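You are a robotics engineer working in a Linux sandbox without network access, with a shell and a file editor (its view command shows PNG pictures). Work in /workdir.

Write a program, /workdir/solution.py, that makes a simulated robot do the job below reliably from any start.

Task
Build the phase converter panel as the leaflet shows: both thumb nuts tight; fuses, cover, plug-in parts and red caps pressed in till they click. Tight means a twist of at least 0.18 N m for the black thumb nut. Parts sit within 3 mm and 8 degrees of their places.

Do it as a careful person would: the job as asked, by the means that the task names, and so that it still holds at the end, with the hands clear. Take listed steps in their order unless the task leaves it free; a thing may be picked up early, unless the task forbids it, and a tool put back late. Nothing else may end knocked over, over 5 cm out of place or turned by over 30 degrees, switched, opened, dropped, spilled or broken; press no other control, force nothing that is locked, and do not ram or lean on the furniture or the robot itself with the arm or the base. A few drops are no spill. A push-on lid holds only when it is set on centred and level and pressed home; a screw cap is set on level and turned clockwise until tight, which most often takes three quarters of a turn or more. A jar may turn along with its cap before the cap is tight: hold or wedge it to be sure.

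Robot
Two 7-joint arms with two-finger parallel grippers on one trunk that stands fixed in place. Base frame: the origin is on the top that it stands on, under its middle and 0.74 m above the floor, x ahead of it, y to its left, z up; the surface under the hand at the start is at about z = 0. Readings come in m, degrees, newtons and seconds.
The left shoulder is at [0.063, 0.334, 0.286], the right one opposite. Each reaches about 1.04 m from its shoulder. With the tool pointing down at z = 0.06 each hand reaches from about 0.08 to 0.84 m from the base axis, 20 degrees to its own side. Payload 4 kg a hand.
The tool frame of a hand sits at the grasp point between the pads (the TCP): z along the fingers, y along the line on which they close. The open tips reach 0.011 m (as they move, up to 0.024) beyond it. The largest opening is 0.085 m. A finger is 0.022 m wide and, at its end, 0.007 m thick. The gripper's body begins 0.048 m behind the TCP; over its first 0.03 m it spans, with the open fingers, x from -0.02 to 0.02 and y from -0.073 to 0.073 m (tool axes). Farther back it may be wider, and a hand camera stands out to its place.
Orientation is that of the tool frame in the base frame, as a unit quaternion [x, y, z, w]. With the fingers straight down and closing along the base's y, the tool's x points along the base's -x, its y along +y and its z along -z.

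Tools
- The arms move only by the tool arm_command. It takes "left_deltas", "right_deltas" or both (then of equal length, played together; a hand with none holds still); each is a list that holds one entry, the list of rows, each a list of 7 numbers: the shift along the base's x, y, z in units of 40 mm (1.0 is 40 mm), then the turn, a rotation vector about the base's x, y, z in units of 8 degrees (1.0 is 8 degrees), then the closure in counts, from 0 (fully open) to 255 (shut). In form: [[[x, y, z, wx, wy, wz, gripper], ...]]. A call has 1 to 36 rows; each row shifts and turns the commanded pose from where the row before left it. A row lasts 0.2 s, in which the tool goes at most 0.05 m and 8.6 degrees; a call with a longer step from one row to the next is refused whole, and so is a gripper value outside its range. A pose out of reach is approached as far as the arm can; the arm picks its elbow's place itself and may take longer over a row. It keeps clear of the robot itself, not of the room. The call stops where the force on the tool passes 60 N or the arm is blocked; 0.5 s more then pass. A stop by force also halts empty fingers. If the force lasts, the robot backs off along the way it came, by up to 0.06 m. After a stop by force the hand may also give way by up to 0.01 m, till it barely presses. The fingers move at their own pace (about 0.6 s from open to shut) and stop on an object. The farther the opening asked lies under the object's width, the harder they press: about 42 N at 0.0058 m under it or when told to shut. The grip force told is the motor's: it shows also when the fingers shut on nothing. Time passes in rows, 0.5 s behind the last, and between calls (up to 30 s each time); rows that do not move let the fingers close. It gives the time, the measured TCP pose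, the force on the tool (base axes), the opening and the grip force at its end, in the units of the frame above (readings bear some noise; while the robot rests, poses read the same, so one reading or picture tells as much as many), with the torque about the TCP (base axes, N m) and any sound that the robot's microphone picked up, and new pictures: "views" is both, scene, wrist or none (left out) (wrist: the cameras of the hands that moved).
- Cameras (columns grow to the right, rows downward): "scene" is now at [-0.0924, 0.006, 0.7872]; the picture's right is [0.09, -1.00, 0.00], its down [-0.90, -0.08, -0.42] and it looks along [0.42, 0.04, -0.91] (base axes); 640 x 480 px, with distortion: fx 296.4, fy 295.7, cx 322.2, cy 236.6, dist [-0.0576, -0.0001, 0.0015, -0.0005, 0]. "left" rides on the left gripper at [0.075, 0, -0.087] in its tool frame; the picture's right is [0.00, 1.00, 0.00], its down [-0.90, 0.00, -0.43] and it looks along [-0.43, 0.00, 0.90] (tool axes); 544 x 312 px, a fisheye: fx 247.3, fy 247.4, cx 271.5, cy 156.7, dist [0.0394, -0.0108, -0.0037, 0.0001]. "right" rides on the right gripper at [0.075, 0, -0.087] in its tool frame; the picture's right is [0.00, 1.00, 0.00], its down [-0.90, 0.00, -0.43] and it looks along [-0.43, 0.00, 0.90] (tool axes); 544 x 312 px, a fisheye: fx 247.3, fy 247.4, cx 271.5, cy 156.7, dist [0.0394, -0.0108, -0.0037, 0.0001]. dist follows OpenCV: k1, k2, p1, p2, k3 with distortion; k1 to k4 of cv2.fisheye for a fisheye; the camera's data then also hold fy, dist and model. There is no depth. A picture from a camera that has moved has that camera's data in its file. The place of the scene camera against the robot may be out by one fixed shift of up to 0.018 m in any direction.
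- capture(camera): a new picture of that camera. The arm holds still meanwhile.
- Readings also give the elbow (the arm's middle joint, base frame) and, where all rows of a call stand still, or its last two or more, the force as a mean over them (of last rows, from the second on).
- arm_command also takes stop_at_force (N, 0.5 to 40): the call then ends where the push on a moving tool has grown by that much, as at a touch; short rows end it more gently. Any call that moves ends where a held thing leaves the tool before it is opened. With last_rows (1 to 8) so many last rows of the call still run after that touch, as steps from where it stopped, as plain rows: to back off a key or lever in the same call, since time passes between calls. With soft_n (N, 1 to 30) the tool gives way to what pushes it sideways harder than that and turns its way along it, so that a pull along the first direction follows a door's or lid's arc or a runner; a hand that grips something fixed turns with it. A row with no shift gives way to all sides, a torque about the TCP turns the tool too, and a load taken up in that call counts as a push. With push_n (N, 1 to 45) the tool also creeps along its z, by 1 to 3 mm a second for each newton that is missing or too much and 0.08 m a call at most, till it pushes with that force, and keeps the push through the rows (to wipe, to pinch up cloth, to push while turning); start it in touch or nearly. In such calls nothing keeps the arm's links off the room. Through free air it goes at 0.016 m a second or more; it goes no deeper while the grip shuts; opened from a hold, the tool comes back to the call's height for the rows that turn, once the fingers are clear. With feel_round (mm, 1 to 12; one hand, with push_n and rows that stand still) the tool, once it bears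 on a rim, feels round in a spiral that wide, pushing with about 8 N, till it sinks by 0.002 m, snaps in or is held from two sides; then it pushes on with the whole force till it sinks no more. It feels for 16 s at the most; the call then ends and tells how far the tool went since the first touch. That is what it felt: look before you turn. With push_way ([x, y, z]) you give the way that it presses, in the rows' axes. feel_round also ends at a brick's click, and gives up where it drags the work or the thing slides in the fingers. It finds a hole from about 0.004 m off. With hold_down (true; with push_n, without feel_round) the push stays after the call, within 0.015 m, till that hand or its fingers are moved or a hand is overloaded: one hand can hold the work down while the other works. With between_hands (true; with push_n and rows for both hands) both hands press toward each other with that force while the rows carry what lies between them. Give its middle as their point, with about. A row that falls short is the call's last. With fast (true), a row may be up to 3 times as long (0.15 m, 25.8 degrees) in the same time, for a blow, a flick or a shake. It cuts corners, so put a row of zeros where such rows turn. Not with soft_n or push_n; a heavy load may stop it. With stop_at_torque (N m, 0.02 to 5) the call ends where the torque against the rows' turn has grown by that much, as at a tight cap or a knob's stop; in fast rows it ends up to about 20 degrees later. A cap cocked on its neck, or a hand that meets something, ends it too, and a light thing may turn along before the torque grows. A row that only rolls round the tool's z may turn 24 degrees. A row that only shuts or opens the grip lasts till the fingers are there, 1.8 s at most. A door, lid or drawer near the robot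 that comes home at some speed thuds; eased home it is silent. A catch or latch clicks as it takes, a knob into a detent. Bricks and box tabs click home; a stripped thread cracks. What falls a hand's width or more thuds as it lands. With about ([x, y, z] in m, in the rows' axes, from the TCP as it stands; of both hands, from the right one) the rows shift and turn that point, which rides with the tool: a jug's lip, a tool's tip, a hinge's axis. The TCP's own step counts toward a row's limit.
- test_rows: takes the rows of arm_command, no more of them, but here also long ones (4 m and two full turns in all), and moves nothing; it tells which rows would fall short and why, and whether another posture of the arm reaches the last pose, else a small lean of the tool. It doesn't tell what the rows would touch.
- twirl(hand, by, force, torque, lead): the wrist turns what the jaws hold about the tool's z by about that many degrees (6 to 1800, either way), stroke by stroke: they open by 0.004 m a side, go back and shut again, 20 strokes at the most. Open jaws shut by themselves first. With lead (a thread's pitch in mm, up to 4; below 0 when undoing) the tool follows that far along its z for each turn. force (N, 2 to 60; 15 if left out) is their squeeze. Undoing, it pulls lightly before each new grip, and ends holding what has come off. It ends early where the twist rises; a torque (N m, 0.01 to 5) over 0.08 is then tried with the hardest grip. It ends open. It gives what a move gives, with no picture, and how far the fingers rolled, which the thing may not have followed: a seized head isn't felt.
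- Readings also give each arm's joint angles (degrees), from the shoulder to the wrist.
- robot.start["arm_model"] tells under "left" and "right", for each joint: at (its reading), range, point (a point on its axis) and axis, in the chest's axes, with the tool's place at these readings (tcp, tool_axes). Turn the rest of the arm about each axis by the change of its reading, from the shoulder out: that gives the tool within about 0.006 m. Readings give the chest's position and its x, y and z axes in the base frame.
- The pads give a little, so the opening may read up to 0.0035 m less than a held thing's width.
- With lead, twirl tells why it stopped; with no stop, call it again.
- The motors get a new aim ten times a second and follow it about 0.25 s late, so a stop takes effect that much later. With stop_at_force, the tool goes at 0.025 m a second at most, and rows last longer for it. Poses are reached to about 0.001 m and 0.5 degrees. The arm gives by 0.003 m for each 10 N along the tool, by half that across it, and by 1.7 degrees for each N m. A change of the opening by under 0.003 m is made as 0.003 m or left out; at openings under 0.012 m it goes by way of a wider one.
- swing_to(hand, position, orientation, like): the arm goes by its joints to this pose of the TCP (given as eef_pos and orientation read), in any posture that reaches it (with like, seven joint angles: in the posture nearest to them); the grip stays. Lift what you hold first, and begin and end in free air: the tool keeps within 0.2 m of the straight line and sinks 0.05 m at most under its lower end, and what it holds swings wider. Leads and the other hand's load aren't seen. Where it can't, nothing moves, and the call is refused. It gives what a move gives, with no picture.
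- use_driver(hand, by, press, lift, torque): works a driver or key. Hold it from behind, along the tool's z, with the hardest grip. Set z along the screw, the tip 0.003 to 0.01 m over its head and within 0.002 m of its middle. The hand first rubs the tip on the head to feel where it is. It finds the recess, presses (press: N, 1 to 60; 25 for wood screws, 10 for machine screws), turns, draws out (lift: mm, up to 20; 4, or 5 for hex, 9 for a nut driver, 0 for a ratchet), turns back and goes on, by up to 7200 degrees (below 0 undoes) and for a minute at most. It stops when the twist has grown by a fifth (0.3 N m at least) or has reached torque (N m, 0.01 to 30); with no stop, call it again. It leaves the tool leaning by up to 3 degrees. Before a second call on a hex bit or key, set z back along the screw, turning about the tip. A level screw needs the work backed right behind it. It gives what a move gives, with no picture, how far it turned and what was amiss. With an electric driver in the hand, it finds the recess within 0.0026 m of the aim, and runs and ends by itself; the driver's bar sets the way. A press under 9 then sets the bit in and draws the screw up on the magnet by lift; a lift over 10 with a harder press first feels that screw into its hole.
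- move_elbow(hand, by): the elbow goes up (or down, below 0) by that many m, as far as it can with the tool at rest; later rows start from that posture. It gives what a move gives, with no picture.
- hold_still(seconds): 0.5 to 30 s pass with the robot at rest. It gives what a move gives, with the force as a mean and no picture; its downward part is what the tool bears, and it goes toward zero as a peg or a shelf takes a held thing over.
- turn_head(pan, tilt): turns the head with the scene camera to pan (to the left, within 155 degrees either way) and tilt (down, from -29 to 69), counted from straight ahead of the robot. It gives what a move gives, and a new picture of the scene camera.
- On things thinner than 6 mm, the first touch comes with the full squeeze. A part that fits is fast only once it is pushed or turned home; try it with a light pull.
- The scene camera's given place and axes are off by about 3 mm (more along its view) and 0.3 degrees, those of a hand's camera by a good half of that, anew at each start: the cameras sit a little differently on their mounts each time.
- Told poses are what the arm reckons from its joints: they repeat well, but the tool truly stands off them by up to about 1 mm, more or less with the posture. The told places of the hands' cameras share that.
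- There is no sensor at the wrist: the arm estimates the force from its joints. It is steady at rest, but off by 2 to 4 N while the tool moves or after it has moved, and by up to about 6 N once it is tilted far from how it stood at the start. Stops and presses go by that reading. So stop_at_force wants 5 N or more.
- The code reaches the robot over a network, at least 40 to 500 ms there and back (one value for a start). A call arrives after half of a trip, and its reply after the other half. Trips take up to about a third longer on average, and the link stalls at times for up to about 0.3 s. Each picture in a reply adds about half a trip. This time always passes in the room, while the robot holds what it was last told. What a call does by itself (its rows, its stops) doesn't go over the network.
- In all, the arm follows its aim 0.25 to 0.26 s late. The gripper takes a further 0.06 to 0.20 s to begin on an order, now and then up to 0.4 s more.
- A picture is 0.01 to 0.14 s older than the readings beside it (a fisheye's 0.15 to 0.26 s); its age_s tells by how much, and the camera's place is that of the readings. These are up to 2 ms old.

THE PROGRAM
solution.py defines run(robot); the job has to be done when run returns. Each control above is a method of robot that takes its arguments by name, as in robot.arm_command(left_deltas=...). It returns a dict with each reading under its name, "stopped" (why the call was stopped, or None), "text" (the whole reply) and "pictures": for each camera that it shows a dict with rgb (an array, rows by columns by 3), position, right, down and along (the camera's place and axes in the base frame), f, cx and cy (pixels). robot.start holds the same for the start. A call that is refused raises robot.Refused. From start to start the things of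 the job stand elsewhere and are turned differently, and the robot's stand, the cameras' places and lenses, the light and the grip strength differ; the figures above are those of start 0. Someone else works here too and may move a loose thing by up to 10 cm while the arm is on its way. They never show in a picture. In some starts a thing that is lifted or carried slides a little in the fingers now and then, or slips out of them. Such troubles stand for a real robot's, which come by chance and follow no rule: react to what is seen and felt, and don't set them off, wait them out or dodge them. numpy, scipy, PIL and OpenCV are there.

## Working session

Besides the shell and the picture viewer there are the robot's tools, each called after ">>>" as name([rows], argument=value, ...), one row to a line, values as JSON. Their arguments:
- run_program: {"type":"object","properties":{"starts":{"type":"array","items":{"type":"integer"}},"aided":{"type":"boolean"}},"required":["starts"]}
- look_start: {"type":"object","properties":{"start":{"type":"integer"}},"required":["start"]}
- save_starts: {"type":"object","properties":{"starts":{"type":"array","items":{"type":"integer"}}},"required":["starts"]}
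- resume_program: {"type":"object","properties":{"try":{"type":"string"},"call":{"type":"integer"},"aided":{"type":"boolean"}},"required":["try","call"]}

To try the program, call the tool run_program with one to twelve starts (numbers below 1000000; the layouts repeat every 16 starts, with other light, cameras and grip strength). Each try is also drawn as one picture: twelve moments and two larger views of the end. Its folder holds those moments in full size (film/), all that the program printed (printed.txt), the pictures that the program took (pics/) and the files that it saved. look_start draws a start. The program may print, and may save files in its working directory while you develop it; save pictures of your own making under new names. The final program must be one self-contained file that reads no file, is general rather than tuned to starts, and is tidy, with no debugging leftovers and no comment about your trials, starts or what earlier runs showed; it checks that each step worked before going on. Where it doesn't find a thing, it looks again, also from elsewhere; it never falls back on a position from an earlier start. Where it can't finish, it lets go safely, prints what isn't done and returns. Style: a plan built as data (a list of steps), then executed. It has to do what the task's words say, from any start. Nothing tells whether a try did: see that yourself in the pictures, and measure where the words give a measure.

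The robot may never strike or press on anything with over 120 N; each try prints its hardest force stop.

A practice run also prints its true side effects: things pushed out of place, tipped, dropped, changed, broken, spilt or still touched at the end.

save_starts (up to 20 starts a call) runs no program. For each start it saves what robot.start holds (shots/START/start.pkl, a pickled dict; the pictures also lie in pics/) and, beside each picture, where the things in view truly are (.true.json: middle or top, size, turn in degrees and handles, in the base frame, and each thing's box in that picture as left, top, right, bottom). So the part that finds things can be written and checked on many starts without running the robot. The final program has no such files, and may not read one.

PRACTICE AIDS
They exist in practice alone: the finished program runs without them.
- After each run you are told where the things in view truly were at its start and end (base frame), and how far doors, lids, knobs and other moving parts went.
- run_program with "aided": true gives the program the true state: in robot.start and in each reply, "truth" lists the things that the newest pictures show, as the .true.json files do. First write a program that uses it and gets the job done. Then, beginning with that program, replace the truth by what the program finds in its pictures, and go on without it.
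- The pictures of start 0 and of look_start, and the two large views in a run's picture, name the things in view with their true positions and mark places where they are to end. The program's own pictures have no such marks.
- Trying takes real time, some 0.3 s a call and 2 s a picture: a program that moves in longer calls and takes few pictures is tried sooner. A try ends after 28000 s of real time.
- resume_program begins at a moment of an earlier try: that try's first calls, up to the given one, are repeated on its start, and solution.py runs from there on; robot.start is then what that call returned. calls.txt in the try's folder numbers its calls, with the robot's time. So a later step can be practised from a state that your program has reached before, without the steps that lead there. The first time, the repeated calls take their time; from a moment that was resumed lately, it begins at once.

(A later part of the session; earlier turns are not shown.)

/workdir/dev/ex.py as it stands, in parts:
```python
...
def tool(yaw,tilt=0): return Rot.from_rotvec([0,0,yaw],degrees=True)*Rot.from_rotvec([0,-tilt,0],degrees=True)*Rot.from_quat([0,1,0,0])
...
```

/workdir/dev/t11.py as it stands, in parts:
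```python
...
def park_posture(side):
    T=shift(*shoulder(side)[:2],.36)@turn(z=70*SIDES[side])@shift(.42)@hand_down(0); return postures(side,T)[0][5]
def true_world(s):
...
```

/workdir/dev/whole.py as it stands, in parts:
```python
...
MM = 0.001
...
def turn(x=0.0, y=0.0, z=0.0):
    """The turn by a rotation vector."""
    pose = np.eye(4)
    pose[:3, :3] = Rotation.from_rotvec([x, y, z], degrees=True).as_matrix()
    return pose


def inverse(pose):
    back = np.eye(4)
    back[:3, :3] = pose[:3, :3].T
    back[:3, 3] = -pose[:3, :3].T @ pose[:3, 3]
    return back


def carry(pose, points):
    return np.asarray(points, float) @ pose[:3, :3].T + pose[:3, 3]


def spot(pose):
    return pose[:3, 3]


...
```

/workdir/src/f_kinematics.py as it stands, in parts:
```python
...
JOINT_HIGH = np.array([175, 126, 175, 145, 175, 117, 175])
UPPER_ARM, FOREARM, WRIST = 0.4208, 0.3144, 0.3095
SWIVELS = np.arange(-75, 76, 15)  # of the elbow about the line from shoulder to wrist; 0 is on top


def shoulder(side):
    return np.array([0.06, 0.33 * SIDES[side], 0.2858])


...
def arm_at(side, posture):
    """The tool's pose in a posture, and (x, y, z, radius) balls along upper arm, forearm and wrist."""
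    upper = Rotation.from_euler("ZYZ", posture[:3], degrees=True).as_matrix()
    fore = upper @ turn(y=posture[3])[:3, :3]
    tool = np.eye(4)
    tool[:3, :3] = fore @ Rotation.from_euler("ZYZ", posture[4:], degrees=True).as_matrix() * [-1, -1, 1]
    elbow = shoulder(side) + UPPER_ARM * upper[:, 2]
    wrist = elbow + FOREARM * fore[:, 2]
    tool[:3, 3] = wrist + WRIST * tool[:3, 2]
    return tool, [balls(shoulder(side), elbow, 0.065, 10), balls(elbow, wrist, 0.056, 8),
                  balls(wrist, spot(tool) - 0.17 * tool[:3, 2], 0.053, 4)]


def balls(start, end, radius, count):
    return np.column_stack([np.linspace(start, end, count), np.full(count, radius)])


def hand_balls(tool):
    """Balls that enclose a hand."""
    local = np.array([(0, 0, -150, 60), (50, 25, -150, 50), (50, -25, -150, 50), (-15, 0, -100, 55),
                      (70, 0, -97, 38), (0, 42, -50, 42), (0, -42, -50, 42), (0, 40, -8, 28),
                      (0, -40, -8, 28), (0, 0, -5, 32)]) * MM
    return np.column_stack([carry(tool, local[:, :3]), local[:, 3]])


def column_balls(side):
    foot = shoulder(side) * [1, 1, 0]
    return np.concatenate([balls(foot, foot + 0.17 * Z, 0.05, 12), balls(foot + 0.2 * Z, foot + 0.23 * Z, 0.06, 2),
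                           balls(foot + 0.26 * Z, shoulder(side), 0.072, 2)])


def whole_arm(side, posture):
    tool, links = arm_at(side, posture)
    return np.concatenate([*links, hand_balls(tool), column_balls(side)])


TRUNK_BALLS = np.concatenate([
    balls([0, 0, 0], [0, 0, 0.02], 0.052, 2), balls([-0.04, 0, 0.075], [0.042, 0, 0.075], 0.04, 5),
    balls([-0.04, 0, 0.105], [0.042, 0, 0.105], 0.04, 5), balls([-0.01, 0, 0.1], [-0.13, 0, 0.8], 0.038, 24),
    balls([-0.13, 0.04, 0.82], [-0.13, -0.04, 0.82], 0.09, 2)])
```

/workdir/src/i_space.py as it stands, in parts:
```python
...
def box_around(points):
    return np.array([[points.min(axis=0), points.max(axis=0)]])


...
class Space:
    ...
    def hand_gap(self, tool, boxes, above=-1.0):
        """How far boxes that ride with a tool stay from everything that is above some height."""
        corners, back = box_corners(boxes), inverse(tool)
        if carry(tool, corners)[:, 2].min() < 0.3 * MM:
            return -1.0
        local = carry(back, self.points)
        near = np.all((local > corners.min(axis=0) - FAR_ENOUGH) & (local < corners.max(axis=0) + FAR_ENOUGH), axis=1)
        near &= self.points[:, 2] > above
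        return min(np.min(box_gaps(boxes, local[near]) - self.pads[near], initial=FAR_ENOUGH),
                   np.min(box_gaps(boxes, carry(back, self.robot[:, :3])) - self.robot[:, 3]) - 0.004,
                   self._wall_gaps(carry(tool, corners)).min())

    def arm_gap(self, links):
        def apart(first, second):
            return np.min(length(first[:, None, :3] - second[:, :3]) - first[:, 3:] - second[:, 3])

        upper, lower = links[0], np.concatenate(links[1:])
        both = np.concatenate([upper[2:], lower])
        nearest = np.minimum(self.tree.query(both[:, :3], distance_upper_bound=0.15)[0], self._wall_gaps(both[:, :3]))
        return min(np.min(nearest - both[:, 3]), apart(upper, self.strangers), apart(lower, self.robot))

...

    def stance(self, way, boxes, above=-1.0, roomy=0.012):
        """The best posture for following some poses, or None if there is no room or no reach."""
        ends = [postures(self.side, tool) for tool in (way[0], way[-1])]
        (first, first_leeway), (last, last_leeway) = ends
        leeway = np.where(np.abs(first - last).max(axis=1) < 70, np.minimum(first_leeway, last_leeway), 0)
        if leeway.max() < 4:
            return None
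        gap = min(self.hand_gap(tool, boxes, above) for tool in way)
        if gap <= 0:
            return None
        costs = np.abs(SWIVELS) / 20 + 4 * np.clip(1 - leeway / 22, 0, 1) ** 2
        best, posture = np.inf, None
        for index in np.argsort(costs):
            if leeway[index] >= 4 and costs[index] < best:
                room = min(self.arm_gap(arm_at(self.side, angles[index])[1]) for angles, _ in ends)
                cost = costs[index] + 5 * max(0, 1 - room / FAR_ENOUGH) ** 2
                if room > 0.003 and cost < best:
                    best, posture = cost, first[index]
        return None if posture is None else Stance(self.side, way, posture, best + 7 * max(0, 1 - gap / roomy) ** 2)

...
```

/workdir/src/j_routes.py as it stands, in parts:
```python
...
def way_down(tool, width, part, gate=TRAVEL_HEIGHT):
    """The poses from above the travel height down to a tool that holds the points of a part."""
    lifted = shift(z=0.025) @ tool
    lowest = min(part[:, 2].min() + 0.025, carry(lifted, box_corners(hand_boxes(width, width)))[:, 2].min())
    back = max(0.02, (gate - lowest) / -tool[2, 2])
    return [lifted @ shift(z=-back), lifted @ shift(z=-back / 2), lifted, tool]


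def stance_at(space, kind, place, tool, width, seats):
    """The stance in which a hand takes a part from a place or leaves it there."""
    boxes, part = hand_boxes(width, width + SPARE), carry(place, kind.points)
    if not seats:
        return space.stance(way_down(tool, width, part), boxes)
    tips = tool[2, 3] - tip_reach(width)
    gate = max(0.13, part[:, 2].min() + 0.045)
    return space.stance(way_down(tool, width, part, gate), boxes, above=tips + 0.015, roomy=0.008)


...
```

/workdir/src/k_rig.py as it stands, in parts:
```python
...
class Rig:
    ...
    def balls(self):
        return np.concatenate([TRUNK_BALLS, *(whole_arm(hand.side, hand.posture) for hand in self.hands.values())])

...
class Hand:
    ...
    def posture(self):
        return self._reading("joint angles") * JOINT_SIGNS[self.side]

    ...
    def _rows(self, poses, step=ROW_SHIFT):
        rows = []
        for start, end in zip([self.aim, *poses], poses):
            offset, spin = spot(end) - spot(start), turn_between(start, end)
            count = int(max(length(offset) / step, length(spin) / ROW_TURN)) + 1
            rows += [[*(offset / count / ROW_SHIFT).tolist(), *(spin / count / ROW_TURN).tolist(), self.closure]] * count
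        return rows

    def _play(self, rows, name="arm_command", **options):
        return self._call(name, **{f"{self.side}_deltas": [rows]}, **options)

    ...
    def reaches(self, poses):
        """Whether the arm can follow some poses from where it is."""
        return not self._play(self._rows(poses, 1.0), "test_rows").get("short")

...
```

```bash
cd /workdir; cat > dev/ed.py <<'E'
def sub(f,a,b):
    f='/workdir/src/'+f; s=open(f).read(); assert s.count(a)==1,(f,a,s.count(a)); open(f,'w').write(s.replace(a,b))
def between(f,a,b,new):
    f='/workdir/src/'+f; s=open(f).read(); assert s.count(a)==1,(f,a,s.count(a)); i=s.index(a); j=s.index(b,i) if b else len(s); open(f,'w').write(s[:i]+new+s[j:])
E
cd dev; python - <<'E'
from ed import *
f='f_kinematics.py'
sub(f,"""[balls(shoulder(side), elbow, 0.065, 10), balls(elbow, wrist, 0.056, 8),
                  balls(wrist, spot(tool) - 0.17 * tool[:3, 2], 0.053, 4)]""","""[balls(shoulder(side), elbow, LINK, 14), balls(elbow, wrist, LINK, 11),
                  balls(wrist, spot(tool) - 0.17 * tool[:3, 2], LINK, 6)]""")
sub(f,"UPPER_ARM, FOREARM, WRIST = 0.4208, 0.3144, 0.3095\n","UPPER_ARM, FOREARM, WRIST = 0.4208, 0.3144, 0.3095\nLINK = 0.047  # the links' radius\n")
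between(f,"def column_balls","def whole_arm",'''def column_balls(side):
    return balls(shoulder(side) * [1, 1, 0], shoulder(side), LINK, 16)


''')
sub(f,"""    return np.concatenate([*links, hand_balls(tool), column_balls(side)])""","""    axle = 0.022 * turn(z=posture[0])[:3, 1]
    housings = [balls(joint - axle, joint + axle, LINK, 2) for joint in (shoulder(side), links[1][0, :3])]
    return np.concatenate([*links, *housings, hand_balls(tool), column_balls(side)])""")
f='i_space.py'
sub(f,"- self.robot[:, 3]) - 0.004,","- self.robot[:, 3]) / 2 + MM,")
sub(f,"return min(np.min(nearest - both[:, 3]),","return min(np.min(nearest - both[:, 3]) - 0.02,")
sub(f,"def stance(self, way, boxes, above=-1.0, roomy=0.012):","def stance(self, way, boxes, above=-1.0, roomy=0.012, load=None):")
sub(f,"""        if gap <= 0:
""","""        if gap <= 0 or (load is not None and self.hand_gap(way[0], load) <= 0):
""")
f='j_routes.py'
sub(f,"""        return space.stance(way_down(tool, width, part), boxes)""","""        return space.stance(way_down(tool, width, part), boxes, load=box_around(carry(inverse(tool), part)))""")
f='k_rig.py'
sub(f,"""        return np.concatenate([TRUNK_BALLS, *(whole_arm(hand.side, hand.posture) for hand in self.hands.values())])""","""        \"\"\"Balls that take in the robot as it stands.\"\"\"
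        arms = np.concatenate([whole_arm(hand.side, hand.posture) for hand in self.hands.values()])
        return np.concatenate([TRUNK_BALLS, arms + [0, 0, 0, 0.012]])""")
sub(f,"""return not self._play(self._rows(poses, 1.0), "test_rows").get("short")""","""return "fall short" not in self._play(self._rows(poses), "test_rows")["text"]""")
E
sed -i 's/T,b=arm_at(h,np.array(d\[h+._joint angles.\])\*JOINT_SIGNS\[h\]).*/B+=[whole_arm(h,np.array(d[h+"_joint angles"])*JOINT_SIGNS[h])+[0,0,0,.012]]/' t5.py
sed -i 's/turn(z=70\*SIDES\[side\])@shift(.42)@hand_down(0)/turn(z=80*SIDES[side])@shift(.42)@hand_down(-90*SIDES[side])/' t11.py
(timeout 500 python t11.py 0 1 2 3 4 5 6 7 > o1 2>&1 &) ; timeout 500 python t11.py 8 9 10 11 12 13 14 15 > o2 2>&1; sleep 5; tail -n 12 o1 o2
```

```text
==> o1 <==
0 7 fuse:R0c7  fuse:R0  fuse:L15 R0  fuse :R0  green:R0 L42 R0  blue :L42 L0  white:R0 L42 L0  run c:L0  start:L0  run c:L15 L0  clamp:L0  thumb:L0  thumb:L0  red c:R0  red c:L0  red c:L0 
1 12 fuse:R0  fuse:R0c3  fuse:R0  fuse :L0 R0  green:L0 L48 R0  blue :L0 L48 R0  white:L42 R0  run c:R0  start:L0 R0  run c:R0  clamp:L15[808,4s] L0  thumb:L0  thumb:R0  red c:L0  red c:L0  red c:L0 
2 9 fuse:L0  fuse:L0  fuse:R0  fuse :L42 L0  green:L42 L0  blue :R42 R0  white:L0 L48 R0  run c:L0  start:L0  run c:L0  clamp:L0  thumb:L0  thumb:R0  red c:R0  red c:L0  red c:L0 
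3 8 fuse:L0  fuse:R0  fuse:R15 L0  fuse :R30 R0  green:L42c5 L0  blue :L15 L42 L0  white:L0 L42 L0  run c:R0  start:L0  run c:L0  clamp:R0  thumb:L0  thumb:R0  red c:L0  red c:R0  red c:L0 
4 8 fuse:L0  fuse:R0  fuse:NO(60) fuse :R0  green:R15 L48 L0  blue :R42 L0  white:R42 L0  run c:L0  start:L0  run c:L0  clamp:R0  thumb:L0  thumb:L30 L0  red c:L0  red c:R0  red c:L0 
5 11 fuse:L0  fuse:NO(116) fuse:L0  fuse :R0  green:R42 L0  blue :R42 L0  white:R48 L0  run c:R15 R0  start:L0  run c:L0  clamp:R0  thumb:L0  thumb:L0c5  red c:L0  red c:R15[264,3s] L0  red c:L0 
6 8 fuse:L0  fuse:L0  fuse:L0  fuse :R0  green:R42 L0  blue :R42 L0  white:L0 L48 R0  run c:L0  start:L0  run c:L0  clamp:L0  thumb:L0  thumb:L0  red c:L0  red c:R0  red c:R15 L0 
7 9 fuse:L0  fuse:L0  fuse:L30c10 L0  none green:R42 L0  blue :R42 L0  white:L0 R42 L0  run c:L0  start:L0  run c:L0  clamp:R0  thumb:L0  thumb:R0  red c:L0[100,2s]  red c:L0  red c:L0 

==> o2 <==
8 11 fuse:R42 L0  fuse:L0  fuse:R0  fuse :R0  green:R42c3 L0  blue :R42c5 L0  white:R0[203,3s] R42 L0  run c:L0  start:L0  run c:L0  clamp:L0  thumb:L0  thumb:L0  red c:L0  red c:R0  red c:L0 
9 5 fuse:L0  fuse:L0  fuse:R0  fuse :R0  green:L42 L0  blue :L15 L48 L0  white:R48 R0  run c:L0  start:R0  run c:L0  clamp:R0  thumb:L0  thumb:L0  red c:L0  red c:L0  red c:L0 
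10 17 fuse:L0  fuse:R42[264,3s] L0  fuse:R0  fuse :R15 R0  green:L15c2[397,4s] R42 L0  blue :R42 L0  white:L0 R48 R0  run c:L0  start:L0  run c:L0  clamp:L15[731,4s] R0  thumb:L0  thumb:L0  red c:R0  red c:L15 L0  red c:L0 
11 10 fuse:R0  fuse:L15 L0  fuse:R0  none green:L0[433,4s] L42 L0  blue :L48 L0  white:R48 L0  run c:L0  start:L0  run c:L0  clamp:R0  thumb:L0  thumb:L0  red c:L0  red c:L0  red c:L0 
12 14 fuse:L0  fuse:NO(48) fuse:R0  none green:L0[381,4s] L48 L0  blue :R0[245,2s] R42 L0  white:R48 L0  run c:L0  start:L0  run c:L0  clamp:R0  thumb:R0  thumb:L30[269,2s] L0  red c:L0  red c:L0  red c:L0 
13 16 fuse:R0  fuse:L0  fuse:L0  fuse :L0  green:L48 L0  blue :R0 L48 R0  white:R48c5 R0  run c:L0  start:L0  run c:L0  clamp:L0  thumb:L0  thumb:L0  red c:L0  red c:R48c3[727,9s] L0  red c:L0 
14 7 fuse:L0  fuse:R0  fuse:L0  fuse :L0 L0  green:L0 L48 L0  blue :L48 L0  white:L42 L0  run c:L0  start:L0  run c:L15 L0  clamp:L0  thumb:L0  thumb:L0  red c:L0  red c:L15 L0  red c:L15 L0 
15 9 fuse:L0  fuse:L0  fuse:L15c2 L0  fuse :R42 R0  green:L0[240,2s] L48 L0  blue :R42 L0  white:L48c2 L0  run c:L0  start:L0  run c:L0  clamp:L0  thumb:L0  thumb:L0  red c:R15 L0  red c:L0  red c:L0 
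```

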